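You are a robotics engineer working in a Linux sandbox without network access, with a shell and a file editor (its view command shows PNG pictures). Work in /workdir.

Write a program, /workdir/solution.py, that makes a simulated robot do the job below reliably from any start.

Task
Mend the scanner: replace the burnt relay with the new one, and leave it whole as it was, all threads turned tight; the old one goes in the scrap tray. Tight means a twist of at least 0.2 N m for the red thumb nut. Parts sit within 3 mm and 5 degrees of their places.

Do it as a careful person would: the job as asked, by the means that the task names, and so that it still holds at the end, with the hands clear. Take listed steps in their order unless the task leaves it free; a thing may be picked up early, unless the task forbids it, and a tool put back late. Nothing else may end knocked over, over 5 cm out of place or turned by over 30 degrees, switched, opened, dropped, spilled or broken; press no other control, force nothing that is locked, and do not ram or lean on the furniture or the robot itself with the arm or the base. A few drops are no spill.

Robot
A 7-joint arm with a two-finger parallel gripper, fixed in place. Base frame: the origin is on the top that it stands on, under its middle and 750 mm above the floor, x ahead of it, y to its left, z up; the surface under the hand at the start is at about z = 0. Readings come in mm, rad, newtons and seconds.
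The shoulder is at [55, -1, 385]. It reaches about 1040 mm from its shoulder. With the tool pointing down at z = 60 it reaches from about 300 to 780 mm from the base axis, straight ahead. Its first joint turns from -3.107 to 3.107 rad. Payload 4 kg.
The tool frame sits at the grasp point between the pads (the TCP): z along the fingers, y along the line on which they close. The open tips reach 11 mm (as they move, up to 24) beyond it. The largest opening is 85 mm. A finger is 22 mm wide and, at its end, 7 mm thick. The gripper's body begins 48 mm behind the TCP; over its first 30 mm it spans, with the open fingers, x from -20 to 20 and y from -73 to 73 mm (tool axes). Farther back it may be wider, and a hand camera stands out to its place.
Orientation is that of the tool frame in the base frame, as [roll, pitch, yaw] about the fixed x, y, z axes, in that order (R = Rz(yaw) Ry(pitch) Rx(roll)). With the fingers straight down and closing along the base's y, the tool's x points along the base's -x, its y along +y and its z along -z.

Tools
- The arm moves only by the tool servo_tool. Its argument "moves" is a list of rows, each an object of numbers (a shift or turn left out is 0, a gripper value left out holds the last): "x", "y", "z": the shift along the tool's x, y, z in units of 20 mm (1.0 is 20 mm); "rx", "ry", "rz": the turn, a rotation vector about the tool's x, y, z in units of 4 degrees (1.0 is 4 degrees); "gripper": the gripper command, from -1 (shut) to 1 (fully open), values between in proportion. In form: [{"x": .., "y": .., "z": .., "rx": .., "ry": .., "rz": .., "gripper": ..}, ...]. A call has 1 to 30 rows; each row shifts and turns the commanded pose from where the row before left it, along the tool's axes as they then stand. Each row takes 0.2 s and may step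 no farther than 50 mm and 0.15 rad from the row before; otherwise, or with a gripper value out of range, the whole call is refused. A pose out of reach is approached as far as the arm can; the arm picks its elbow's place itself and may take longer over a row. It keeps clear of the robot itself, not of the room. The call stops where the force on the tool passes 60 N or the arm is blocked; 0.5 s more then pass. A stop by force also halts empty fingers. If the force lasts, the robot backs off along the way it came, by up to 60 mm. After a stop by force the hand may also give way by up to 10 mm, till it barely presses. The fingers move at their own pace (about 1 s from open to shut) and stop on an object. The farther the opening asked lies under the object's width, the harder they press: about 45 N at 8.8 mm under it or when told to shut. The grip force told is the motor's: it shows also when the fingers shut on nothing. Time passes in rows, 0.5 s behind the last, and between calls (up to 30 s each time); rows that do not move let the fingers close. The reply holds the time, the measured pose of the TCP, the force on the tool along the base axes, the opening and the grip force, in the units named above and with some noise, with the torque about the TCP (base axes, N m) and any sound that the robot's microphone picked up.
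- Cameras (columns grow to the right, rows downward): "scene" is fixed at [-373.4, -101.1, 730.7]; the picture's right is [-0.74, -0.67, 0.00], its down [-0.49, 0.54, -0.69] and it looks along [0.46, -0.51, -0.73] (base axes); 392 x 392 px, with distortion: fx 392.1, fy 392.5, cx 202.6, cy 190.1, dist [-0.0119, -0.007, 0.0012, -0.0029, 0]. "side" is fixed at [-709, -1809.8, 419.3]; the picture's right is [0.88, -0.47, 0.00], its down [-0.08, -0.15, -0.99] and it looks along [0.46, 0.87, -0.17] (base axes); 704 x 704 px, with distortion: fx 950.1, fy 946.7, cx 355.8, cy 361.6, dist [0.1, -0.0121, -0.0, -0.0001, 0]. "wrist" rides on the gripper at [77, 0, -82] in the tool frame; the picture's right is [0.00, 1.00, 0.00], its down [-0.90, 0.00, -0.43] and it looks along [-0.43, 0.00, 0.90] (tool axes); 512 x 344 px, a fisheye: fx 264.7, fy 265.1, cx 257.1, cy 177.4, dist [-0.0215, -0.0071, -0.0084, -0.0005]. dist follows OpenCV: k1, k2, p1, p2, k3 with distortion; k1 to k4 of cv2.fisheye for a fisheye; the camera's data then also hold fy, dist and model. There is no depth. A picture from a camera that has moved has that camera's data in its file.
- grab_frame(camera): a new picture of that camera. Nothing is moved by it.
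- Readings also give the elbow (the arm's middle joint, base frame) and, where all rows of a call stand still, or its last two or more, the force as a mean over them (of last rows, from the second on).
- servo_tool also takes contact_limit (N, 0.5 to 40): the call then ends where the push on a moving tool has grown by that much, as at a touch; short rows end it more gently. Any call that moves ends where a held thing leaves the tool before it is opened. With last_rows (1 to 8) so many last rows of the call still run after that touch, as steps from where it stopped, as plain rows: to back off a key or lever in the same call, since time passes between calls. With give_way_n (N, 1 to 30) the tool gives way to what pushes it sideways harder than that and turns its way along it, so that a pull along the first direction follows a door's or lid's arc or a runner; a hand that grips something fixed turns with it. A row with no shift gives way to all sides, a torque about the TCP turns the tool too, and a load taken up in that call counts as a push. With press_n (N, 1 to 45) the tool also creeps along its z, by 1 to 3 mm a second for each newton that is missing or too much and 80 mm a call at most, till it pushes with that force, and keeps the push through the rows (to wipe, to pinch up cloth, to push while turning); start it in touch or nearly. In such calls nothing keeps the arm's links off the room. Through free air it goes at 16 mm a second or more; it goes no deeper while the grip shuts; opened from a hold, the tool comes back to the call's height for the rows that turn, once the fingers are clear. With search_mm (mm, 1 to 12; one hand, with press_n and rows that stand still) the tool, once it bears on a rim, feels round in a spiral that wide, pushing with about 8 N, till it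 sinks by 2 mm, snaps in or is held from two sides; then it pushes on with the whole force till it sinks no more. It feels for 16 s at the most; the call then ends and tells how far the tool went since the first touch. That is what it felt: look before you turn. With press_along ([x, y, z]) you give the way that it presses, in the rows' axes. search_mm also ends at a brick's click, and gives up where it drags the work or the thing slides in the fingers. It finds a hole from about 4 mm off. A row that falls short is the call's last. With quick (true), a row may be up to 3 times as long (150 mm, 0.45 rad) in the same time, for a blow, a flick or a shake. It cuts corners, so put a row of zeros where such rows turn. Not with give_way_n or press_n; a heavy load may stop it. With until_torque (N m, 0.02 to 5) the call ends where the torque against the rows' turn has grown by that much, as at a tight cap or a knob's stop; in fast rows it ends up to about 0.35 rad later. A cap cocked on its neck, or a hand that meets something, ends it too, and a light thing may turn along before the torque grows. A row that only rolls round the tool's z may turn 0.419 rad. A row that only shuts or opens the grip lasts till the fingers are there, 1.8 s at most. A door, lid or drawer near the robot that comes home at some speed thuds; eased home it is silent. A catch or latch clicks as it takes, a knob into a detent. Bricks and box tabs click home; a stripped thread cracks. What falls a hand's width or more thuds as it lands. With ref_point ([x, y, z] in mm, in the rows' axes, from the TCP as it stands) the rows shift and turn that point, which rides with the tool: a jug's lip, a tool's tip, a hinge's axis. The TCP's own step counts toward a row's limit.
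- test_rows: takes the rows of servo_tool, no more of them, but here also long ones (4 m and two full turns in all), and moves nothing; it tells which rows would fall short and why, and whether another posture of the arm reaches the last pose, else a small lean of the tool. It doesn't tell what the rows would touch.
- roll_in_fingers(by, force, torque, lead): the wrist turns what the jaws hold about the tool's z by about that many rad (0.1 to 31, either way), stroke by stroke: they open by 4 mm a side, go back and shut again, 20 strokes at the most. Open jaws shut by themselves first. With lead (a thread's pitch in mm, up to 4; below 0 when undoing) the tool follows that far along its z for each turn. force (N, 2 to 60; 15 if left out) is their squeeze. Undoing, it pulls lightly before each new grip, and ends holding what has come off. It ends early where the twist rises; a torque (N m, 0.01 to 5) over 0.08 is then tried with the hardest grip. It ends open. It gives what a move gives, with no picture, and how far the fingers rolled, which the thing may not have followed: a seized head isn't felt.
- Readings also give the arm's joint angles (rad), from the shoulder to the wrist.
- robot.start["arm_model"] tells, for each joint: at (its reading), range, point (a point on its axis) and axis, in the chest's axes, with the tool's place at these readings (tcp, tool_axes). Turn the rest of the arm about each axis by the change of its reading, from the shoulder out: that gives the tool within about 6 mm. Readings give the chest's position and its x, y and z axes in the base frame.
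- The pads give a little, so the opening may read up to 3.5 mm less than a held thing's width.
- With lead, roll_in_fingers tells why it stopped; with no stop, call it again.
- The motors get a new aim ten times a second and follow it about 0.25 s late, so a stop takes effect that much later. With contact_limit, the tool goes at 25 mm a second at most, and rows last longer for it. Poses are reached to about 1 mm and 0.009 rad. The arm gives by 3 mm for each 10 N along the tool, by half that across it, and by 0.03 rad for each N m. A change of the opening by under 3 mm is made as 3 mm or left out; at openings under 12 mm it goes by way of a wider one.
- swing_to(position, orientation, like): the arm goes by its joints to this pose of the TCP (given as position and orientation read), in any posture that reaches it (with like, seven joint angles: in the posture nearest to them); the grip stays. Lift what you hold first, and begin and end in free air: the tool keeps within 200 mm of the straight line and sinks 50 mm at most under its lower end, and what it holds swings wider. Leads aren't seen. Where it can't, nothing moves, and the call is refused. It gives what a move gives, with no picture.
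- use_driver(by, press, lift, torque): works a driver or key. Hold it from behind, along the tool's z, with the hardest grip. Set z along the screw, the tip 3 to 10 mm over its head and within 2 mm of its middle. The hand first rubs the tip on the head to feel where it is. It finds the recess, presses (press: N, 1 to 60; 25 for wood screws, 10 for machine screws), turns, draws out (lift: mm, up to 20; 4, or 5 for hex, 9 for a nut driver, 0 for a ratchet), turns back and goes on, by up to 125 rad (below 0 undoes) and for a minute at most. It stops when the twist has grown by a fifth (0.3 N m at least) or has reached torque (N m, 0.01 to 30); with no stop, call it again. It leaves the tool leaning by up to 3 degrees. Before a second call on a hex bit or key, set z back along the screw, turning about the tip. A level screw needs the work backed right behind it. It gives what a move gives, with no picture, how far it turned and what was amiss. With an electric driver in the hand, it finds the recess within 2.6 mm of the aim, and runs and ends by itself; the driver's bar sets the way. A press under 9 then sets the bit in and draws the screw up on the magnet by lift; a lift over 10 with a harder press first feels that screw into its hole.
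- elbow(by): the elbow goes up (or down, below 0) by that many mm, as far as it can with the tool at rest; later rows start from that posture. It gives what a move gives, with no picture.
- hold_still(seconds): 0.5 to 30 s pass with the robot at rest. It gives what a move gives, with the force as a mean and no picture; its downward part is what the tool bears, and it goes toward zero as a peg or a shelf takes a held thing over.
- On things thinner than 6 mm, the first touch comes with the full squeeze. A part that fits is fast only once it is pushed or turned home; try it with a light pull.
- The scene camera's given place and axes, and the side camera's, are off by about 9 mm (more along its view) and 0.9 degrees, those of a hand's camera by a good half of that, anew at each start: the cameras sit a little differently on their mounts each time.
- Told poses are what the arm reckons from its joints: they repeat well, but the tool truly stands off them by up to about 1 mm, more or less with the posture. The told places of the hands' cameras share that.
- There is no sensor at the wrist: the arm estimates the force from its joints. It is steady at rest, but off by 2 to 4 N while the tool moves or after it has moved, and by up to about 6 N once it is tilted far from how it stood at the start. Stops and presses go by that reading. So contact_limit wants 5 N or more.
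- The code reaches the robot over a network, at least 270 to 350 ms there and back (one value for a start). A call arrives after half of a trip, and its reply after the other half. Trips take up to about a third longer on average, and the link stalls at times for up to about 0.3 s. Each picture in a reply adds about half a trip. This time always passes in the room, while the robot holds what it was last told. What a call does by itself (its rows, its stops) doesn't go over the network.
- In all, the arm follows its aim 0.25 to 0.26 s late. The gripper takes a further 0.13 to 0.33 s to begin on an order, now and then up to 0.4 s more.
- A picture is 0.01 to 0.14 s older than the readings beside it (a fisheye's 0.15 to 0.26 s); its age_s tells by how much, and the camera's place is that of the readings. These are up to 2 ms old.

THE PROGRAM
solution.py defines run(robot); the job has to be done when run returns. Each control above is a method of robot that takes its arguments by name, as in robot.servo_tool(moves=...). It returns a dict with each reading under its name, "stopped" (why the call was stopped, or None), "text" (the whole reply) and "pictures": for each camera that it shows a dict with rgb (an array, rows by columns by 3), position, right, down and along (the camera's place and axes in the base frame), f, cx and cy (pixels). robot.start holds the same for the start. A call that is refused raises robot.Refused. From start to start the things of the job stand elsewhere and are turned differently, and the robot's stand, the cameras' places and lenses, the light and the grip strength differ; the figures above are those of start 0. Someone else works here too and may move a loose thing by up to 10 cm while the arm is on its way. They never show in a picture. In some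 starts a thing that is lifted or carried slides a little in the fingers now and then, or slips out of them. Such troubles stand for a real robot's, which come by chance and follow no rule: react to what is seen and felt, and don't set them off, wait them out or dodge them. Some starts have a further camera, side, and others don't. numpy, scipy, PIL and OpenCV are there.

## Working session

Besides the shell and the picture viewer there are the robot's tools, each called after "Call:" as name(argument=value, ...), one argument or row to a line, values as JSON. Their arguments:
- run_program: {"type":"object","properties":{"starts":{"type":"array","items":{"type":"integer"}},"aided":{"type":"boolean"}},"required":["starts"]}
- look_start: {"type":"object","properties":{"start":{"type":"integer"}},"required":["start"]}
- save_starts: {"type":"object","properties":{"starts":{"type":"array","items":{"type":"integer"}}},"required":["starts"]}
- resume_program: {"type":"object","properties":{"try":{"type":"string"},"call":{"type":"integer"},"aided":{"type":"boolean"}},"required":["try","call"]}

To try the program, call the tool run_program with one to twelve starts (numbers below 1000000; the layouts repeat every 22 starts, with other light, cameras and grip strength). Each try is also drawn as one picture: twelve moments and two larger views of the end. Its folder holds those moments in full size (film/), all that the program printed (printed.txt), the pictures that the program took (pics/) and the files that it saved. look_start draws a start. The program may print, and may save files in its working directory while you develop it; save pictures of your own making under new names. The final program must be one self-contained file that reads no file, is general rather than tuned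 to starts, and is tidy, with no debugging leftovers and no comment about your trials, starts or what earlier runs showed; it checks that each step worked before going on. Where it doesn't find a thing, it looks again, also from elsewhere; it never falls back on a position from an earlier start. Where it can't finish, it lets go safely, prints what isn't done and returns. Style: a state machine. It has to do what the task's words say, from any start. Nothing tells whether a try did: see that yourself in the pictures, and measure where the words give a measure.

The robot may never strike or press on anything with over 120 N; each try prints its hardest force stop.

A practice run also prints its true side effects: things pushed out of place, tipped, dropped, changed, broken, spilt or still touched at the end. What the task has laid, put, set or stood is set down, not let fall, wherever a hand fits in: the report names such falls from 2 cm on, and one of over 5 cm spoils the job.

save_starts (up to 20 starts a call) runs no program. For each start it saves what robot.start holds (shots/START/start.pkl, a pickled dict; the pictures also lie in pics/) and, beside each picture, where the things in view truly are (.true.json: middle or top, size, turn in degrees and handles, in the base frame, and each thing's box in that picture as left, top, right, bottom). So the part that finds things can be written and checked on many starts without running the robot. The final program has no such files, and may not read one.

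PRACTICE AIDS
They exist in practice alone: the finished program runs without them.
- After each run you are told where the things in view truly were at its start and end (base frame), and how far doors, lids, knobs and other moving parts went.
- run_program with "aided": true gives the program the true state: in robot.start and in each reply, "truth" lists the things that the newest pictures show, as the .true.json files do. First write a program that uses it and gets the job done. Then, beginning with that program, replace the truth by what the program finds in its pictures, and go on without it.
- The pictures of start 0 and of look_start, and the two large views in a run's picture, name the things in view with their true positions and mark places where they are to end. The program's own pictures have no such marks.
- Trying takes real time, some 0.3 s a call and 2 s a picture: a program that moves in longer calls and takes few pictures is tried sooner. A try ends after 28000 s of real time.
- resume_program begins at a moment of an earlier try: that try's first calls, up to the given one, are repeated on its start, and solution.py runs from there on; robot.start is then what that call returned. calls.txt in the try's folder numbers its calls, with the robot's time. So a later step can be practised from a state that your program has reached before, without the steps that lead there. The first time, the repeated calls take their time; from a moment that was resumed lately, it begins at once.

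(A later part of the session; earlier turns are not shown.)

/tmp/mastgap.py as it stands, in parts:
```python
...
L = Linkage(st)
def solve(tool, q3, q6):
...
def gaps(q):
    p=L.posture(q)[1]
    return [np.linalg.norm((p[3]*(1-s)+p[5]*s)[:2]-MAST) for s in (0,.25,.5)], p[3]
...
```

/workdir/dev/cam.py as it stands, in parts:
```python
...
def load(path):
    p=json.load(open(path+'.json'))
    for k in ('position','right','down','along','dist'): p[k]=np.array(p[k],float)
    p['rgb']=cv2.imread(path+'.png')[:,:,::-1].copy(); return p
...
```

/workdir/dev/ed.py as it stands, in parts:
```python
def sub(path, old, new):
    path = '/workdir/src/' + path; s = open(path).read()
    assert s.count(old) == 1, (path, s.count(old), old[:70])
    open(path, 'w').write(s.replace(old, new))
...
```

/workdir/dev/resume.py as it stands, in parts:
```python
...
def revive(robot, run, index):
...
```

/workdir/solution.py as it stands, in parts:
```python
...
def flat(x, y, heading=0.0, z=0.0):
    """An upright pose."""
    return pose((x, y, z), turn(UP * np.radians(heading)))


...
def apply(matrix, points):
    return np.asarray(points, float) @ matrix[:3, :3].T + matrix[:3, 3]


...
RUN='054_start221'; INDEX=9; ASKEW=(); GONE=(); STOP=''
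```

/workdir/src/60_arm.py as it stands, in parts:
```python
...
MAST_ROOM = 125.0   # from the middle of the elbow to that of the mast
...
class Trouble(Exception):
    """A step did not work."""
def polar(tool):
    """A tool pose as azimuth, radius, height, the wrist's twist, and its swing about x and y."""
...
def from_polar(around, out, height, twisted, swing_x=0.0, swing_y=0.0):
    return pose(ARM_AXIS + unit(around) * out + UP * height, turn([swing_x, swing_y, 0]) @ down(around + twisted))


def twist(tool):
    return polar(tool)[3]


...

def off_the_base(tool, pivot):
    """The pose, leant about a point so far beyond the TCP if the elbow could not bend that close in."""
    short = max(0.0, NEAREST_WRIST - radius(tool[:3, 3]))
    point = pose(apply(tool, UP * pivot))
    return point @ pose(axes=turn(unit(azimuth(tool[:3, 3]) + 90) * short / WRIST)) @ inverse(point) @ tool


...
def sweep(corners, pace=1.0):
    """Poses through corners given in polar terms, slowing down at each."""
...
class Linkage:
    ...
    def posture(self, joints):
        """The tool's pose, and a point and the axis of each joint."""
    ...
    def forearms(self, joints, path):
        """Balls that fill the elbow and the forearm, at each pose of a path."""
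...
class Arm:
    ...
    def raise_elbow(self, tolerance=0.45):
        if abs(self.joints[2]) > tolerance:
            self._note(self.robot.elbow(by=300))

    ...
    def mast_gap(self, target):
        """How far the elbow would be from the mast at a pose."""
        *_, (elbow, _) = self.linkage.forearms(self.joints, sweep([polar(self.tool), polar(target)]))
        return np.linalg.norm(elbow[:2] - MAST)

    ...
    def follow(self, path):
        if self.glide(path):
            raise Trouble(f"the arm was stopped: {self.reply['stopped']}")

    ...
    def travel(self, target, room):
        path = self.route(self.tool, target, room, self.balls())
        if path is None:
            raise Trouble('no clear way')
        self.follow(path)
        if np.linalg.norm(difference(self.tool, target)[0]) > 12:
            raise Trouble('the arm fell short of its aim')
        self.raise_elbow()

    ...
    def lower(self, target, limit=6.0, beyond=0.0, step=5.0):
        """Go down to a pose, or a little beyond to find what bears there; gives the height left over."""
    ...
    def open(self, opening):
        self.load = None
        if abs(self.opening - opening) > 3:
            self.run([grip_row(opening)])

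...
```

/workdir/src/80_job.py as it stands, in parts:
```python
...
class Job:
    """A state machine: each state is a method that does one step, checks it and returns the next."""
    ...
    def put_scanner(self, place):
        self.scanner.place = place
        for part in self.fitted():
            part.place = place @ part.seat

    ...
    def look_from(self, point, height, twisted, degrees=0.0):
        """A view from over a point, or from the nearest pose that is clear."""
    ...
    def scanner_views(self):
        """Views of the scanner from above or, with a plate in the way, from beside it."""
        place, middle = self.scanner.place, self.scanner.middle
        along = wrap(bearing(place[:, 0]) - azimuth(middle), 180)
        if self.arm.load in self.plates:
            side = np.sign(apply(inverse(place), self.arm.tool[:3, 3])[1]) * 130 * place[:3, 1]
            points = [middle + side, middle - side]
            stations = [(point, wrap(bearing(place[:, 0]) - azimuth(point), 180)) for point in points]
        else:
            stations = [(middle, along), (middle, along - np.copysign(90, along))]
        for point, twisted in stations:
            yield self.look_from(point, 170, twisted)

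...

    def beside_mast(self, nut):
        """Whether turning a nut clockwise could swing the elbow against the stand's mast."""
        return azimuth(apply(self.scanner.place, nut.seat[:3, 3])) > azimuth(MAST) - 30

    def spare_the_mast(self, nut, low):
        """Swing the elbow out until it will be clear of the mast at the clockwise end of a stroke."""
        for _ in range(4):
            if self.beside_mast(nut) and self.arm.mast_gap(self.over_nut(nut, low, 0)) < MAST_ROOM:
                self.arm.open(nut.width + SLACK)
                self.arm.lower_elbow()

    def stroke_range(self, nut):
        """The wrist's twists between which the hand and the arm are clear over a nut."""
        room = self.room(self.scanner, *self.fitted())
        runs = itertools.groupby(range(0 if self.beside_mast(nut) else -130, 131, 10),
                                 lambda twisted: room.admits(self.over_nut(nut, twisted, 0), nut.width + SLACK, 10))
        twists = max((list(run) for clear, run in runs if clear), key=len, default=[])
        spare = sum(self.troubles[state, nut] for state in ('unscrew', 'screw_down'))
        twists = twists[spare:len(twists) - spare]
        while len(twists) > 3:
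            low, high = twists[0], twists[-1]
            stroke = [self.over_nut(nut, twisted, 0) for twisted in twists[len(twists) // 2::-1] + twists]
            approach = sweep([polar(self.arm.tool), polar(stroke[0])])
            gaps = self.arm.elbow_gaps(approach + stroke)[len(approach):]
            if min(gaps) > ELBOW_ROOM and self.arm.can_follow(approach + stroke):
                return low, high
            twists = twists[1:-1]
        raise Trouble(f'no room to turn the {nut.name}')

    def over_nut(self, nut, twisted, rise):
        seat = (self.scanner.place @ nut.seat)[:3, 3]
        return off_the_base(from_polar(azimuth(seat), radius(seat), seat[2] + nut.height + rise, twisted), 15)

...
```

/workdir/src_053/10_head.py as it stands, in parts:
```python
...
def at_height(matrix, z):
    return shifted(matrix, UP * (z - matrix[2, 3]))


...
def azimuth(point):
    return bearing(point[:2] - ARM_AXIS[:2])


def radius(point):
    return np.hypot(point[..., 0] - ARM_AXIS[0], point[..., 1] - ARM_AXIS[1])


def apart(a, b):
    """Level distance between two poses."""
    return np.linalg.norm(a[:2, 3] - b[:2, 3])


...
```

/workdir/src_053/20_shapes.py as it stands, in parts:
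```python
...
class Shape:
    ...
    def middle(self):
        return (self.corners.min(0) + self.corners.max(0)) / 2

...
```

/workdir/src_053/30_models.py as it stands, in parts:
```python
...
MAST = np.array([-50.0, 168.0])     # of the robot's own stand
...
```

```bash
cd /workdir; r=055_start221; sed -n 352,378p runs/$r/log.txt | cut -c1-200; for x in 053_start221 053_start485 054_start221 054_start485; do echo $x; grep "look_from<scanner_views" runs/$x/log.txt | grep -v "pic " | awk '$0 ~ /op(7|8|9|10|11|12|13)\./' | cut -c1-170; done; grep -n "leant" runs/050_start441/log.txt runs/053_start221/log.txt | cut -c1-240
```

```text
  1011 look_from<look_closely<fetch [ 55.9 436.5 109.7] tw-50 ln0.3 F[0.7, 0.3, -0.2] Tz0.04 op36.9 g0.1 q3=0.13 q6=0.51 eg265 
    pic 49 look_from<look_closely<fetch op36.9
    locate SHIELD spot<look_closely<fetch q0.90 at [ 57.   435.49   0.     0.     0.    30.45]
  1015 reach_for<pick_up<fetch [ 56.2 435.2  79.5] tw-60 ln0.2 F[-0.3, 0.6, 0.6] Tz0.04 op36.9 g0.1 q3=0.14 q6=0.45 eg262 
  1017 open<reach_for<pick_up [ 56.3 435.2  79.8] tw-60 ln0.1 F[-0.3, 0.6, 0.5] Tz0.05 op26.0 g0.0 q3=0.14 q6=0.45 eg262 
    pic 50 make_sure_of<reach_for<pick_up op26.0
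    fit SHIELD make_sure_of<reach_for<pick_up q0.92 d[ 0.67 -0.23  0.    0.    0.   -0.08] at [  56.31  435.35    0.      0.      0.   -149.63]
  1020 feel<lower<reach_for [ 57.5 435.8  33.8] tw-60 ln0.2 F[-0.7, 0.6, -0.3] Tz0.04 op26.0 g0.1 q3=0.11 q6=0.35 eg236 
  1022 steer<reach_for<pick_up [ 57.1 436.3  29.3] tw-60 ln0.2 F[0.6, 3.2, 0.5] Tz0.01 op26.0 g0.1 q3=0.11 q6=0.34 eg233 
  1023 steer<reach_for<pick_up [ 56.6 435.3  29.9] tw-60 ln0.4 F[-0.4, 0.4, -1.9] Tz0.01 op26.0 g0.0 q3=0.10 q6=0.32 eg234 
    pic 51 make_sure_of<reach_for<pick_up op26.0
    fit SHIELD make_sure_of<reach_for<pick_up q0.88 d[ 0.71 -0.5   0.    0.    0.   -0.05] at [  56.13  435.56    0.      0.      0.   -149.61]
  1025 take<pick_up<fetch [ 56.3 434.8  29.9] tw-60 ln0.4 F[0.1, -0.3, -0.1] Tz0.02 op12.1 g40.3 q3=0.10 q6=0.31 eg234 
  1027 feel<draw_up<pick_up [ 57.2 434.8  44.2] tw-60 ln0.4 F[-0.8, 0.9, -2.4] Tz0.03 op12.1 g40.5 q3=0.11 q6=0.35 eg246 
== mount shield plate
  1030 look_from<scanner_views<measure_scanner [  6.8 428.5 170.4] tw-68 ln0.1 F[2.1, 1.1, -1.8] Tz0.07 op12.1 g40.9 q3=0.15 q6=0.66 eg239 the forearm leant on something, up to 14 N
    pic 52 look_from<scanner_views<measure_scanner op12.1
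    fit shape measure_scanner<mount q0.83 d[-0.88 -0.08  0.    0.    0.    0.06] at [  71.69  315.07    0.      0.      0.   -151.02]
  1034 mount [ 71.  313.8 156.5] tw-59 ln0.5 F[0.9, 1.0, 0.3] Tz0.03 op12.1 g41.1 q3=0.00 q6=0.38 eg300 
    pic 53 measure_in_hand<mount op12.1
    fit SHIELD measure_in_hand<mount q0.91 d[ 1.14  0.09 -0.01  0.04 -0.34  0.25] at [  70.84  313.85  126.59    0.09   -0.22 -151.14]
    in hand shield plate ok=True q0.91 d[-1.14  0.08  0.  ] [-0.03 -0.34 -0.25] now [-0.33 -0.01 29.91] at [  70.84  313.85  126.59    0.09   -0.22 -151.14]
  1036 feel<lower<mount [ 70.5 314.1 144.4] tw-59 ln0.5 F[0.5, 0.6, -0.8] Tz0.05 op12.1 g40.6 q3=0.00 q6=0.33 eg301 
  1037 steer<mount [ 71.3 314.5 142.1] tw-59 ln0.9 F[-0.6, 0.2, -0.3] Tz0.01 op12.1 g40.7 q3=0.01 q6=0.32 eg298 
  1038 steer<mount [ 71.4 314.5 139.6] tw-59 ln0.8 F[0.6, 1.4, -0.6] Tz0.07 op12.1 g40.9 q3=-0.01 q6=0.30 eg303 
  1039 steer<mount [ 70.9 314.8 139.2] tw-59 ln0.9 F[-1.3, 0.9, -1.2] Tz0.08 op12.1 g40.5 q3=0.01 q6=0.30 eg298 
  1041 steer<mount [ 70.9 314.6 139.7] tw-59 ln0.5 F[0.5, 0.9, -2.2] Tz0.05 op12.1 g40.7 q3=0.00 q6=0.31 eg301 
053_start221
  1002 look_from<scanner_views<measure_scanner [  7.9 428.6 169.4] tw-68 ln0.2 F[1.0, 1.2, -2.6] Tz-0.02 op12.1 g41.1 q3=0.14 q6=0.65 eg244 
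053_start485
  976 look_from<scanner_views<measure_scanner [  6.7 430.6 169.7] tw-68 ln0.1 F[-0.5, -0.1, -0.6] Tz0.07 op12.1 g41.2 q3=0.15 q6=0.66 eg241 
054_start221
  1037 look_from<scanner_views<measure_scanner [  8.  430.1 169.9] tw-68 ln0.1 F[0.9, 1.0, -1.4] Tz-0.1 op12.1 g40.8 q3=0.12 q6=0.66 eg245 
054_start485
  955 look_from<scanner_views<measure_scanner [  6.7 430.4 170.2] tw-68 ln0.2 F[0.1, 0.5, -0.2] Tz0.28 op12.1 g41.0 q3=0.14 q6=0.66 eg241 
runs/050_start441/log.txt:605:  1148 stroke<screw_down [ -7.2 274.1 122.6] tw-130 ln0.1 F[-3.3, -0.6, 1.5] Tz-0.06 op26.4 g35.8 q3=-0.07 q6=0.19 eg252 the forearm leant on something, up to 13 N
runs/050_start441/log.txt:606:  1153 turn_back<screw_down [ -6.9 274.7 122.6] tw91 ln0.4 F[-0.5, 1.5, -0.4] Tz-0.1 op40.4 g0.1 q3=-1.28 q6=1.03 eg311 the forearm leant on something, up to 29 N
runs/053_start221/log.txt:219:  577 stroke<unscrew [ -6.6 273.5 124.8] tw90 ln0.4 F[2.9, -3.3, -0.4] Tz0.07 op26.7 g40.0 q3=-1.22 q6=0.96 eg298 the forearm leant on something, up to 5 N
```

```bash
cd /workdir; cat > /tmp/allgap.py <<'EOF'
import sys, re, pickle, glob, numpy as np
sys.argv, runs = sys.argv[:1], sys.argv[1:]
exec(open('/tmp/mastgap.py').read())
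for run in runs:
  print(run); prev=None
  for l in open(f'/workdir/runs/{run}/log.txt'):
    m=re.match(r'\s+(\d+) (\S+) \[\s*(\S+)\s+(\S+)\s+(\S+?)\s*\] tw(\S+) ln(\S+) .* q3=(\S+) q6=(\S+)',l)
    if not m: continue
    p=np.array([float(m[i]) for i in (3,4,5)]); tw=float(m[6])
    if float(m[7])>3: prev=None; continue
    if 'stroke' in m[2] or 'turn_back' in m[2] or 'spare' in m[2] or azimuth(p)<55: prev=None; continue
    tool=from_polar(azimuth(p),radius(p),p[2],tw)
    q,c=solve(tool,float(m[8]),float(m[9]))
    g,e=gaps(q); pred=''; pm=999
    if prev is not None and (abs(twist(prev[0])-tw)>15 or apart(prev[0],tool)>20):
        b=list(L.forearms(prev[1],sweep([polar(prev[0]),polar(tool)])))
        pm=min(np.linalg.norm(x[0,:2]-MAST) for x in b)
        pred=f'pred {np.linalg.norm(b[-1][0,:2]-MAST):.0f} min {pm:.0f}'
        flag=('LEANT ' if 'leant' in l else '')+('BLOCK' if 'near the robot' in l else '')
        if g[0]<135 or pm<135 or flag: print(' ',m[1],m[2][:30].ljust(30),f'az{azimuth(p):4.0f} r{radius(p):4.0f} z{p[2]:4.0f} tw{tw:5.0f} q3 {q[2]:5.2f} gap {g[0]:.0f}',pred,flag)
    prev=(tool,q)
EOF
timeout 500 python /tmp/allgap.py 055_start221 054_start485
```

```text
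055_start221
  457 look_from<scanner_views<measur az  88 r 315 z 170 tw  -59 q3 -0.12 gap 140 pred 133 min 133 
  689 reach_for<lift_off             az  88 r 315 z 170 tw  -59 q3 -0.00 gap 123 pred 122 min 122 
  703 set_down<leave_on_bench<park   az  90 r 436 z  74 tw  -60 q3  0.01 gap 180 pred 180 min 128 
  713 look_from<scanner_views<measur az  88 r 315 z 170 tw  -59 q3  0.02 gap 120 pred 120 min 120 
  732 set_down<leave_on_bench<park   az  67 r 439 z  72 tw   39 q3 -0.28 gap 307 pred 315 min 127 
  743 look_from<scanner_views<measur az  88 r 314 z 170 tw  -59 q3 -0.01 gap 124 pred 114 min 114 
  761 set_down<leave_on_bench<park   az  73 r 633 z  71 tw   33 q3 -0.35 gap 334 pred 340 min 132 
  773 look_from<scanner_views<measur az  88 r 315 z 170 tw  -59 q3 -0.02 gap 126 pred 123 min 123 
  777 look_from<scanner_views<measur az  88 r 315 z 170 tw   31 q3 -0.47 gap 193 pred 191 min 126 
  783 look_from<scanner_views<measur az  88 r 315 z 170 tw  -59 q3  0.03 gap 119 pred 102 min 102 
  850 look_from<scanner_views<measur az  88 r 314 z 171 tw  -59 q3  0.03 gap 118 pred 76 min 76 
  886 look_from<scanner_views<measur az  88 r 314 z 170 tw   31 q3 -0.41 gap 183 pred 183 min 119 
  918 look_from<scanner_views<measur az  97 r 431 z 170 tw  -68 q3 -0.02 gap 116 pred 108 min 108 
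  921 mount                          az  88 r 314 z 152 tw  -59 q3 -0.03 gap 131 pred 131 min 116 
  944 look_from<scanner_views<measur az  88 r 315 z 170 tw   31 q3 -0.45 gap 189 pred 191 min 126 
  979 mount                          az  88 r 315 z 155 tw  -59 q3 -0.02 gap 129 pred 107 min 107 
  1001 look_from<scanner_views<measur az  88 r 315 z 169 tw   31 q3 -0.45 gap 190 pred 190 min 125 
  1030 look_from<scanner_views<measur az  97 r 432 z 170 tw  -68 q3  0.15 gap 92 pred 84 min 84 LEANT 
  1034 mount                          az  88 r 314 z 156 tw  -59 q3 -0.00 gap 126 pred 109 min 92 
  1056 look_from<scanner_views<measur az  88 r 315 z 170 tw   31 q3 -0.46 gap 191 pred 188 min 123 
  1086 look_from<scanner_views<measur az  88 r 314 z 170 tw  -59 q3  0.03 gap 119 pred 75 min 75 
  1090 mount                          az  76 r 369 z 153 tw   13 q3 -0.27 gap 217 pred 217 min 119 
  1225 look_from<scanner_views<measur az  88 r 315 z 170 tw  -59 q3  0.06 gap 115 pred 104 min 104 
  1229 look_from<scanner_views<measur az  88 r 315 z 170 tw   31 q3 -0.40 gap 182 pred 179 min 115 
  1265 mount                          az 103 r 280 z 153 tw  -14 q3 -0.29 gap 117 pred 101 min 101 
  1524 look_from<scanner_views<measur az  88 r 315 z 170 tw  -59 q3 -0.01 gap 125 pred 122 min 122 
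  1529 look_from<scanner_views<measur az  88 r 316 z 170 tw   31 q3 -0.44 gap 188 pred 190 min 125 
054_start485
  22 look_from<find_scanner         az  89 r 322 z 180 tw  -45 q3 -0.52 gap 194 pred 196 min 132 
  517 look_from<scanner_views<measur az  88 r 317 z 170 tw  -60 q3 -0.04 gap 128 pred 127 min 127 
  521 reach_for<unscrew              az  76 r 368 z 171 tw    0 q3 -0.30 gap 212 pred 211 min 128 
  732 look_from<scanner_views<measur az  88 r 317 z 170 tw  -59 q3  0.06 gap 114 pred 83 min 83 
  791 look_from<scanner_views<measur az  88 r 316 z 170 tw  -59 q3  0.03 gap 118 pred 108 min 108 
  818 look_from<scanner_views<measur az  88 r 316 z 171 tw   31 q3 -0.41 gap 182 pred 182 min 117 
  849 look_from<scanner_views<measur az  97 r 433 z 171 tw  -68 q3  0.12 gap 97 pred 71 min 71 
  852 mount                          az  88 r 316 z 153 tw  -60 q3  0.01 gap 124 pred 113 min 97 
  876 look_from<scanner_views<measur az  88 r 317 z 169 tw   31 q3 -0.41 gap 183 pred 185 min 120 
  905 look_from<scanner_views<measur az  97 r 434 z 171 tw  -68 q3  0.00 gap 113 pred 98 min 98 
  909 mount                          az  88 r 317 z 154 tw  -59 q3 -0.01 gap 127 pred 128 min 113 
  927 look_from<scanner_views<measur az  88 r 317 z 170 tw   30 q3 -0.44 gap 188 pred 187 min 122 
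  938 look_from<look_closely<fetch   az  92 r 437 z 109 tw  -50 q3  0.31 gap 126 pred 125 min 125 
  955 look_from<scanner_views<measur az  97 r 434 z 170 tw  -68 q3  0.14 gap 94 pred 66 min 66 
  959 mount                          az  88 r 317 z 157 tw  -59 q3 -0.00 gap 125 pred 110 min 94 
  980 look_from<scanner_views<measur az  88 r 316 z 170 tw   30 q3 -0.44 gap 188 pred 187 min 122 
  1009 look_from<scanner_views<measur az  88 r 317 z 170 tw  -59 q3  0.02 gap 120 pred 95 min 95 
  1014 mount                          az 104 r 283 z 154 tw   15 q3 -0.34 gap 124 pred 123 min 120 
  1248 mount                          az  76 r 369 z 154 tw   12 q3 -0.23 gap 210 pred 212 min 115 
  1378 look_from<scanner_views<measur az  88 r 316 z 170 tw  -59 q3  0.06 gap 114 pred 104 min 104 
  1382 look_from<scanner_views<measur az  88 r 316 z 170 tw   31 q3 -0.38 gap 178 pred 178 min 114 
  1387 look_from<scanner_views<measur az  88 r 316 z 170 tw  -60 q3  0.04 gap 117 pred 114 min 114 
  1391 look_from<scanner_views<measur az  88 r 316 z 170 tw   31 q3 -0.39 gap 179 pred 182 min 117 
```

```bash
cd /workdir; python - <<'EOF'
exec(open('dev/ed.py').read())
sub('60_arm.py', '''            raise Trouble('no clear way')
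        self.follow(path)
''', '''            raise Trouble('no clear way')
        if self.joints[2] > 0.05 and self.mast_gap(target) < MAST_ROOM:
            self.raise_elbow(0)
        self.follow(path)
''')
EOF
cat > dev/x_mast.py <<'EOF'

def run(robot):
    job = revive(robot, RUN, INDEX); arm = job.arm
    point = np.array([57., 435.5, 0])
    for k in range(2):
        for twisted in (50, -50):
            job.look_from(point, 110, twisted)
        job.travel(from_polar(azimuth(point), radius(point), 80, -60))
        arm.lower(at_height(arm.tool, 44))
        print('before', arm.joints[2], np.linalg.norm(arm.linkage.posture(arm.joints)[1][3, :2] - MAST))
        job.look_from(np.array([7., 430, 0]), 170, -68)
        print('station', arm.joints[2], np.linalg.norm(arm.linkage.posture(arm.joints)[1][3, :2] - MAST), 'leant' in arm.reply['text'])
        job.look_from(job.scanner.middle, 170, -59)
EOF
dev/x.sh x_mast.py "RUN='054_start221'; INDEX=9"
```

```text
(no output)
```

Call:
resume_program(
  try="054_start221",
  call=134,
)

```text
start 221: the program ran to its end; ended at 509 s after 26 calls; force stops 0; side effects: none; picture: runs/056_start221/film.png
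truly, at the start (base frame, mm): relay scanner middle [70.0, 316.0, 54.0], turned 29.0 degrees; orange hold-down bar middle [70.0, 316.0, 63.0], turned 29.0 degrees; driver board middle [70.0, 316.0, 81.0], turned 29.0 degrees; shield plate middle [70.0, 316.0, 101.0], turned 29.0 degrees; blue relay middle [22.0, 290.0, 39.0], turned 29.0 degrees; blue relay middle [54.0, 307.0, 39.0], turned 29.0 degrees; new relay middle [228.0, 758.0, 8.0], turned -151.0 degrees; blue relay middle [117.0, 342.0, 39.0], turned 29.0 degrees; red thumb nut middle [-8.0, 274.0, 103.0], turned 29.0 degrees; red thumb nut middle [147.0, 358.0, 103.0], turned 29.0 degrees; burnt relay middle [85.0, 325.0, 39.0], turned 29.0 degrees; scrap tray top [2.0, 546.0, 4.0], turned -75.0 degrees; scanner leaflet middle [-181.0, 563.0, 133.0], turned 90.0 degrees; scrap tray middle [2.0, 546.0, 15.0], turned -75.0 degrees
truly, at the end (base frame, mm): relay scanner middle [70.0, 316.0, 54.0], turned 29.0 degrees; orange hold-down bar middle [70.0, 316.0, 63.0], turned 29.0 degrees; driver board middle [70.0, 316.0, 81.0], turned 29.0 degrees; shield plate middle [70.0, 316.0, 101.0], turned 29.0 degrees; blue relay middle [22.0, 290.0, 39.0], turned 29.0 degrees; blue relay middle [54.0, 307.0, 39.0], turned 29.0 degrees; new relay middle [81.0, 557.0, 16.0], turned 14.0 degrees; blue relay middle [117.0, 342.0, 39.0], turned 29.0 degrees; red thumb nut middle [-7.0, 274.0, 103.0], turned 29.0 degrees; red thumb nut middle [199.0, 261.0, 8.0], turned 62.0 degrees; burnt relay middle [86.0, 324.0, 39.0], turned 29.0 degrees; scrap tray top [2.0, 546.0, 4.0], turned -75.0 degrees; scrap tray middle [2.0, 546.0, 15.0], turned -75.0 degrees; relay holder middle [150.0, 564.0, 8.0], turned 72.0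 degrees; scanner leaflet middle [-181.0, 563.0, 133.0], turned 90.0 degrees
before 0.267 167.5877015556783
station 0.087 101.08150525707393 False
before 0.255 168.45640925762163
station 0.134 96.14704586586326 False
```

```bash
cd /workdir; grep -v "pic " runs/056_start221/log.txt | cut -c1-230
```

```text
  452 revive [199.5 260.3  72.3] tw-2 ln0.0 F[1.2, 1.0, -1.5] Tz-0.09 op40.0 g0.0 q3=-0.03 q6=0.04  
  459 look_from [ 57.9 435.5 109.9] tw50 ln0.3 F[0.8, 0.1, -1.0] Tz0.08 op40.0 g0.0 q3=-0.58 q6=0.65 eg281 
  461 raise_elbow<look_from [ 57.7 435.6 110.7] tw50 ln0.4 F[0.2, 0.7, -1.7] Tz0.02 op40.0 g0.0 q3=-0.12 q6=0.51 eg299 out of reach, approached as far as the arm can: row 1
  466 look_from [ 57.5 435.6 110.4] tw-50 ln0.3 F[0.0, 1.1, 0.4] Tz0.08 op40.0 g0.1 q3=0.33 q6=0.54 eg228 
  469  [ 56.9 435.7  79.8] tw-60 ln0.3 F[0.4, 1.2, 0.8] Tz0.01 op40.0 g0.1 q3=0.33 q6=0.48 eg224 
  471 feel<lower [ 56.8 435.9  43.2] tw-60 ln0.3 F[0.2, 0.9, 0.3] Tz0.08 op40.0 g0.0 q3=0.27 q6=0.39 eg232 
  473 raise_elbow<look_from [ 56.7 435.6  43.3] tw-60 ln0.5 F[1.5, 1.2, -0.5] Tz0.01 op40.0 g0.1 q3=0.10 q6=0.35 eg246 out of reach, approached as far as the arm can: row 1
  477 look_from [  6.6 429.7 170.1] tw-68 ln0.1 F[1.1, 1.0, -0.5] Tz-0.05 op40.0 g0.0 q3=0.09 q6=0.65 eg250 
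  478 raise_elbow<look_from [  7.1 429.8 170. ] tw-68 ln0.1 F[1.0, 1.7, -1.1] Tz-0.05 op40.0 g0.1 q3=0.09 q6=0.65 eg251 out of reach, approached as far as the arm can: row 1
  481 look_from [ 70.8 315.4 170.7] tw-59 ln0.2 F[-0.6, 1.3, 0.0] Tz-0.04 op40.0 g0.0 q3=-0.01 q6=0.45 eg303 
  486 look_from [ 57.  435.2 109.3] tw50 ln0.1 F[-1.0, 1.8, -0.2] Tz0.14 op40.0 g0.1 q3=-0.46 q6=0.59 eg288 
  488 raise_elbow<look_from [ 57.7 435.3 109.6] tw50 ln0.1 F[-2.0, 2.1, -0.4] Tz0.12 op40.0 g0.0 q3=-0.12 q6=0.51 eg298 out of reach, approached as far as the arm can: row 1
  493 look_from [ 56.4 436.1 109.8] tw-50 ln0.1 F[-0.9, 0.9, 0.4] Tz0.01 op40.0 g0.1 q3=0.29 q6=0.54 eg234 
  496  [ 57.7 434.6  79.6] tw-60 ln0.1 F[0.2, 0.9, -0.7] Tz0.07 op40.0 g0.0 q3=0.31 q6=0.48 eg228 
  499 feel<lower [ 57.2 434.9  44.7] tw-60 ln0.1 F[-0.6, 1.8, -0.1] Tz0.03 op40.0 g0.0 q3=0.26 q6=0.40 eg235 
  500 raise_elbow<look_from [ 57.  435.1  45.1] tw-60 ln0.1 F[-0.6, 1.8, -0.1] Tz0.03 op40.0 g0.1 q3=0.26 q6=0.40 eg236 out of reach, approached as far as the arm can: row 1
  504 look_from [  7.4 430.7 170.2] tw-68 ln0.2 F[0.8, 0.3, -1.0] Tz0.05 op40.0 g0.0 q3=0.13 q6=0.67 eg243 
  505 raise_elbow<look_from [  7.5 430.7 170.1] tw-68 ln0.3 F[0.8, 0.2, -1.0] Tz0.05 op40.0 g0.1 q3=0.13 q6=0.67 eg244 out of reach, approached as far as the arm can: row 1
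  508 look_from [ 69.2 314.8 170. ] tw-59 ln0.1 F[-0.6, 2.1, 0.9] Tz0.04 op40.0 g0.0 q3=-0.02 q6=0.44 eg303 
```

```bash
cd /workdir; python - <<'EOF'
exec(open('dev/ed.py').read())
sub('60_arm.py', '''        if self.joints[2] > 0.05 and self.mast_gap(target) < MAST_ROOM:
            self.raise_elbow(0)
''', '')
EOF
for x in 053_start221 053_start485 054_start221 054_start485 055_start221; do echo $x; grep -A4 "^== mount \(shield\|driver\|hold\)" runs/$x/log.txt | grep -v "pic \|^--\| mount \[" | cut -c1-150; done
```

```text
053_start221
== mount hold-down bar
  886 look_from<scanner_views<measure_scanner [  8.1 428.5 168.9] tw-68 ln0.3 F[1.7, 2.8, -1.7] Tz-0.11 op22.0 g41.2 q3=-0.03 q6=0.66 eg269 
    fit shape measure_scanner<mount q0.84 d[-0.32  0.83  0.    0.    0.    0.03] at [  71.08  314.32    0.      0.      0.   -151.04]
== mount driver board
  947 look_from<scanner_views<measure_scanner [  7.5 428.8 169.7] tw-68 ln0.2 F[0.8, 0.7, -0.8] Tz-0.03 op22.0 g40.5 q3=0.14 q6=0.66 eg244 
    fit shape measure_scanner<mount q0.81 d[-0.4   0.51  0.    0.    0.    0.11] at [  71.56  314.73    0.      0.      0.   -151.  ]
== mount shield plate
  1002 look_from<scanner_views<measure_scanner [  7.9 428.6 169.4] tw-68 ln0.2 F[1.0, 1.2, -2.6] Tz-0.02 op12.1 g41.1 q3=0.14 q6=0.65 eg244 
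    fit shape measure_scanner<mount q0.85 d[-0.69  0.17  0.    0.    0.   -0.  ] at [  71.52  315.26    0.      0.      0.   -151.04]
053_start485
== mount hold-down bar
  846 look_from<scanner_views<measure_scanner [  8.1 429.2 170.8] tw-68 ln0.1 F[0.1, 0.0, -1.4] Tz0.25 op22.0 g41.2 q3=0.13 q6=0.66 eg245 
    fit shape measure_scanner<mount q0.86 d[ 0.51 -0.1   0.    0.    0.    0.03] at [ 69.37 316.1    0.     0.     0.    28.82]
== mount driver board
  918 look_from<scanner_views<measure_scanner [  5.7 430.4 169.6] tw-68 ln0.2 F[-2.9, -1.2, -0.1] Tz0.21 op22.0 g41.5 q3=0.03 q6=0.65 eg259 
    fit shape measure_scanner<mount q0.82 d[0.32 0.32 0.   0.   0.   0.21] at [ 69.11 316.41   0.     0.     0.    28.97]
== mount shield plate
  976 look_from<scanner_views<measure_scanner [  6.7 430.6 169.7] tw-68 ln0.1 F[-0.5, -0.1, -0.6] Tz0.07 op12.1 g41.2 q3=0.15 q6=0.66 eg241 
    fit shape measure_scanner<mount q0.89 d[ 0.49 -0.1   0.    0.    0.    0.01] at [ 69.49 316.62   0.     0.     0.    28.7 ]
054_start221
== mount hold-down bar
  926 look_from<scanner_views<measure_scanner [  7.6 428.7 170.1] tw-68 ln0.2 F[-0.2, 2.6, -0.6] Tz0.12 op22.0 g40.9 q3=-0.02 q6=0.65 eg266 
    fit shape measure_scanner<mount q0.86 d[ 0.42  0.11  0.    0.    0.   -0.04] at [  70.05  315.26    0.      0.      0.   -151.39]
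== mount driver board
  984 look_from<scanner_views<measure_scanner [  8.8 429.3 169. ] tw-68 ln0.4 F[0.3, 1.0, -1.2] Tz0.0 op22.0 g40.9 q3=0.14 q6=0.66 eg243 
    fit shape measure_scanner<mount q0.81 d[-0.49  0.47  0.    0.    0.    0.1 ] at [  71.22  315.27    0.      0.      0.   -151.31]
== mount shield plate
  1037 look_from<scanner_views<measure_scanner [  8.  430.1 169.9] tw-68 ln0.1 F[0.9, 1.0, -1.4] Tz-0.1 op12.1 g40.8 q3=0.12 q6=0.66 eg245 
    fit shape measure_scanner<mount q0.88 d[-0.43 -0.17  0.    0.    0.    0.06] at [  70.87  315.72    0.      0.      0.   -151.3 ]
054_start485
== mount hold-down bar
  849 look_from<scanner_views<measure_scanner [  7.5 429.8 170.6] tw-68 ln0.2 F[0.0, -0.4, -0.3] Tz0.17 op22.0 g41.0 q3=0.12 q6=0.66 eg247 
    fit shape measure_scanner<mount q0.87 d[0.21 0.22 0.   0.   0.   0.06] at [ 69.19 316.22   0.     0.     0.    28.85]
== mount driver board
  905 look_from<scanner_views<measure_scanner [  7.2 430.6 171.1] tw-68 ln0.3 F[-0.2, 0.6, 0.7] Tz0.18 op22.0 g40.6 q3=0.00 q6=0.66 eg267 
    fit shape measure_scanner<mount q0.82 d[0.45 0.25 0.   0.   0.   0.19] at [ 69.53 316.46   0.     0.     0.    28.95]
== mount shield plate
  955 look_from<scanner_views<measure_scanner [  6.7 430.4 170.2] tw-68 ln0.2 F[0.1, 0.5, -0.2] Tz0.28 op12.1 g41.0 q3=0.14 q6=0.66 eg241 
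    fit shape measure_scanner<mount q0.91 d[0.76 0.34 0.   0.   0.   0.06] at [ 69.7  316.73   0.     0.     0.    28.81]
055_start221
== mount hold-down bar
  918 look_from<scanner_views<measure_scanner [  7.9 428.1 169.8] tw-68 ln0.2 F[1.8, 0.6, -1.4] Tz-0.04 op22.0 g40.5 q3=-0.02 q6=0.65 eg267 
    fit shape measure_scanner<mount q0.84 d[-0.43  0.34  0.    0.    0.   -0.1 ] at [  70.9   314.4     0.      0.      0.   -150.94]
== mount driver board
  975 look_from<scanner_views<measure_scanner [159.8 271.2 168.9] tw-40 ln0.3 F[1.9, 1.9, 0.2] Tz-0.01 op22.0 g40.8 q3=0.11 q6=0.38 eg339 
    fit shape measure_scanner<mount q0.90 d[ 0.28 -0.3   0.    0.    0.    0.09] at [  70.38  314.63    0.      0.      0.   -150.83]
== mount shield plate
  1030 look_from<scanner_views<measure_scanner [  6.8 428.5 170.4] tw-68 ln0.1 F[2.1, 1.1, -1.8] Tz0.07 op12.1 g40.9 q3=0.15 q6=0.66 eg239 the forearm
    fit shape measure_scanner<mount q0.83 d[-0.88 -0.08  0.    0.    0.    0.06] at [  71.69  315.07    0.      0.      0.   -151.02]
```

```bash
cd /workdir; python - <<'EOF'
exec(open('dev/ed.py').read())
sub('80_job.py', '''    def beside_mast(self, nut):
        """Whether turning a nut clockwise could swing the elbow against the stand's mast."""
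        return azimuth(apply(self.scanner.place, nut.seat[:3, 3])) > azimuth(MAST) - 30

''', '')
sub('80_job.py', 'if self.beside_mast(nut) and', 'if beside_mast(nut.middle) and')
sub('80_job.py', 'range(0 if self.beside_mast(nut) else', 'range(0 if beside_mast(nut.middle) else')
sub('80_job.py', 'points = [middle + side, middle - side]', 'points = sorted([middle + side, middle - side], key=beside_mast)')
sub('60_arm.py', '''def off_the_base(tool, pivot):
''', '''def beside_mast(point):
    """Whether a clockwise twist of the hand over a point could swing the elbow against the stand's mast."""
    return bool(azimuth(point) > azimuth(MAST) - 30)


def off_the_base(tool, pivot):
''')
EOF
diff -r src_053 src; grep -n -A3 "def middle" src/30_models.py src/20_shapes.py; ./build.sh final; python -m py_compile solution.py; awk 'length>120' solution.py | wc -l; grep -n "open(\|import\|print" solution.py | grep -v "arm.open\|self.open\|def open"; rm -rf src_057; cp -r src src_057
python - <<'EOF'
import pickle, numpy as np, types
import solution as S
st=pickle.load(open('/workdir/shots/1/start.pkl','rb'))
job=S.Job(types.SimpleNamespace(start=st))
job.put_scanner(S.flat(70,316,29))
print([ (n.middle.round(), S.beside_mast(n.middle)) for n in job.nuts])
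print(job.arm.mast_gap(job.over_nut(job.nuts[0],0,0)))
job.spare_the_mast(job.nuts[1],-130)
job.arm.load=job.plates[0]; job.look_from=lambda p,h,t:(p.round(),round(t))
job.arm.tool=S.flat(56,435,0,44); print(list(job.scanner_views()))
EOF
```

```text
diff -r src_053/60_arm.py src/60_arm.py
6a7
> MAST_ROOM = 125.0   # from the middle of the elbow to that of the mast
55a57,61
> def beside_mast(point):
>     """Whether a clockwise twist of the hand over a point could swing the elbow against the stand's mast."""
>     return bool(azimuth(point) > azimuth(MAST) - 30)
> 
> 
227a234,241
> 
>     def lower_elbow(self):
>         self._note(self.robot.elbow(by=-8))
> 
>     def mast_gap(self, target):
>         """How far the elbow would be from the mast at a pose."""
>         *_, (elbow, _) = self.linkage.forearms(self.joints, sweep([polar(self.tool), polar(target)]))
>         return np.linalg.norm(elbow[:2] - MAST)
diff -r src_053/80_job.py src/80_job.py
176c176
<             points = [middle + side, middle - side]
---
>             points = sorted([middle + side, middle - side], key=beside_mast)
341a342,348
>     def spare_the_mast(self, nut, low):
>         """Swing the elbow out until it will be clear of the mast at the clockwise end of a stroke."""
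>         for _ in range(4):
>             if beside_mast(nut.middle) and self.arm.mast_gap(self.over_nut(nut, low, 0)) < MAST_ROOM:
>                 self.arm.open(nut.width + SLACK)
>                 self.arm.lower_elbow()
> 
345c352
<         runs = itertools.groupby(range(-130, 131, 10),
---
>         runs = itertools.groupby(range(0 if beside_mast(nut.middle) else -130, 131, 10),
521a529
>             self.spare_the_mast(nut, low)
670a679
>             self.spare_the_mast(nut, low)
src/30_models.py:143:    def middle(self):
src/30_models.py-144-        return apply(self.place, self.shape.middle)
src/30_models.py-145-
src/30_models.py-146-    @property
--
src/20_shapes.py:80:    def middle(self):
src/20_shapes.py-81-        return (self.corners.min(0) + self.corners.max(0)) / 2
src/20_shapes.py-82-
src/20_shapes.py-83-    @functools.cached_property
2044 solution.py
0
6:import collections
7:import copy
8:import functools
9:import itertools
11:import cv2
12:import numpy as np
13:from scipy.spatial.transform import Rotation
695:        self.bare = cv2.medianBlur(self.bare | self.footprints(things, 24), 3) & strip
702:    def footprints(self, things, margin):
711:        free = self.bare & ~self.footprints(things, 1)
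725:        self.bare &= ~self.footprints([thing], 4)
1994:        print('Done: the new relay is in, the scanner is closed and the burnt relay is in the scrap tray.')
1998:        print(f'{state.__name__}: {trouble}')
2039:        print('Not finished: ' + '; '.join(undone or ['the last check failed']) + '.')
[(array([ -7., 273., 103.]), True), (array([147., 359., 103.]), False)]
82.6446898519536
[(array([133., 202.,  54.]), -41), (array([  7., 430.,  54.]), -68)]
```

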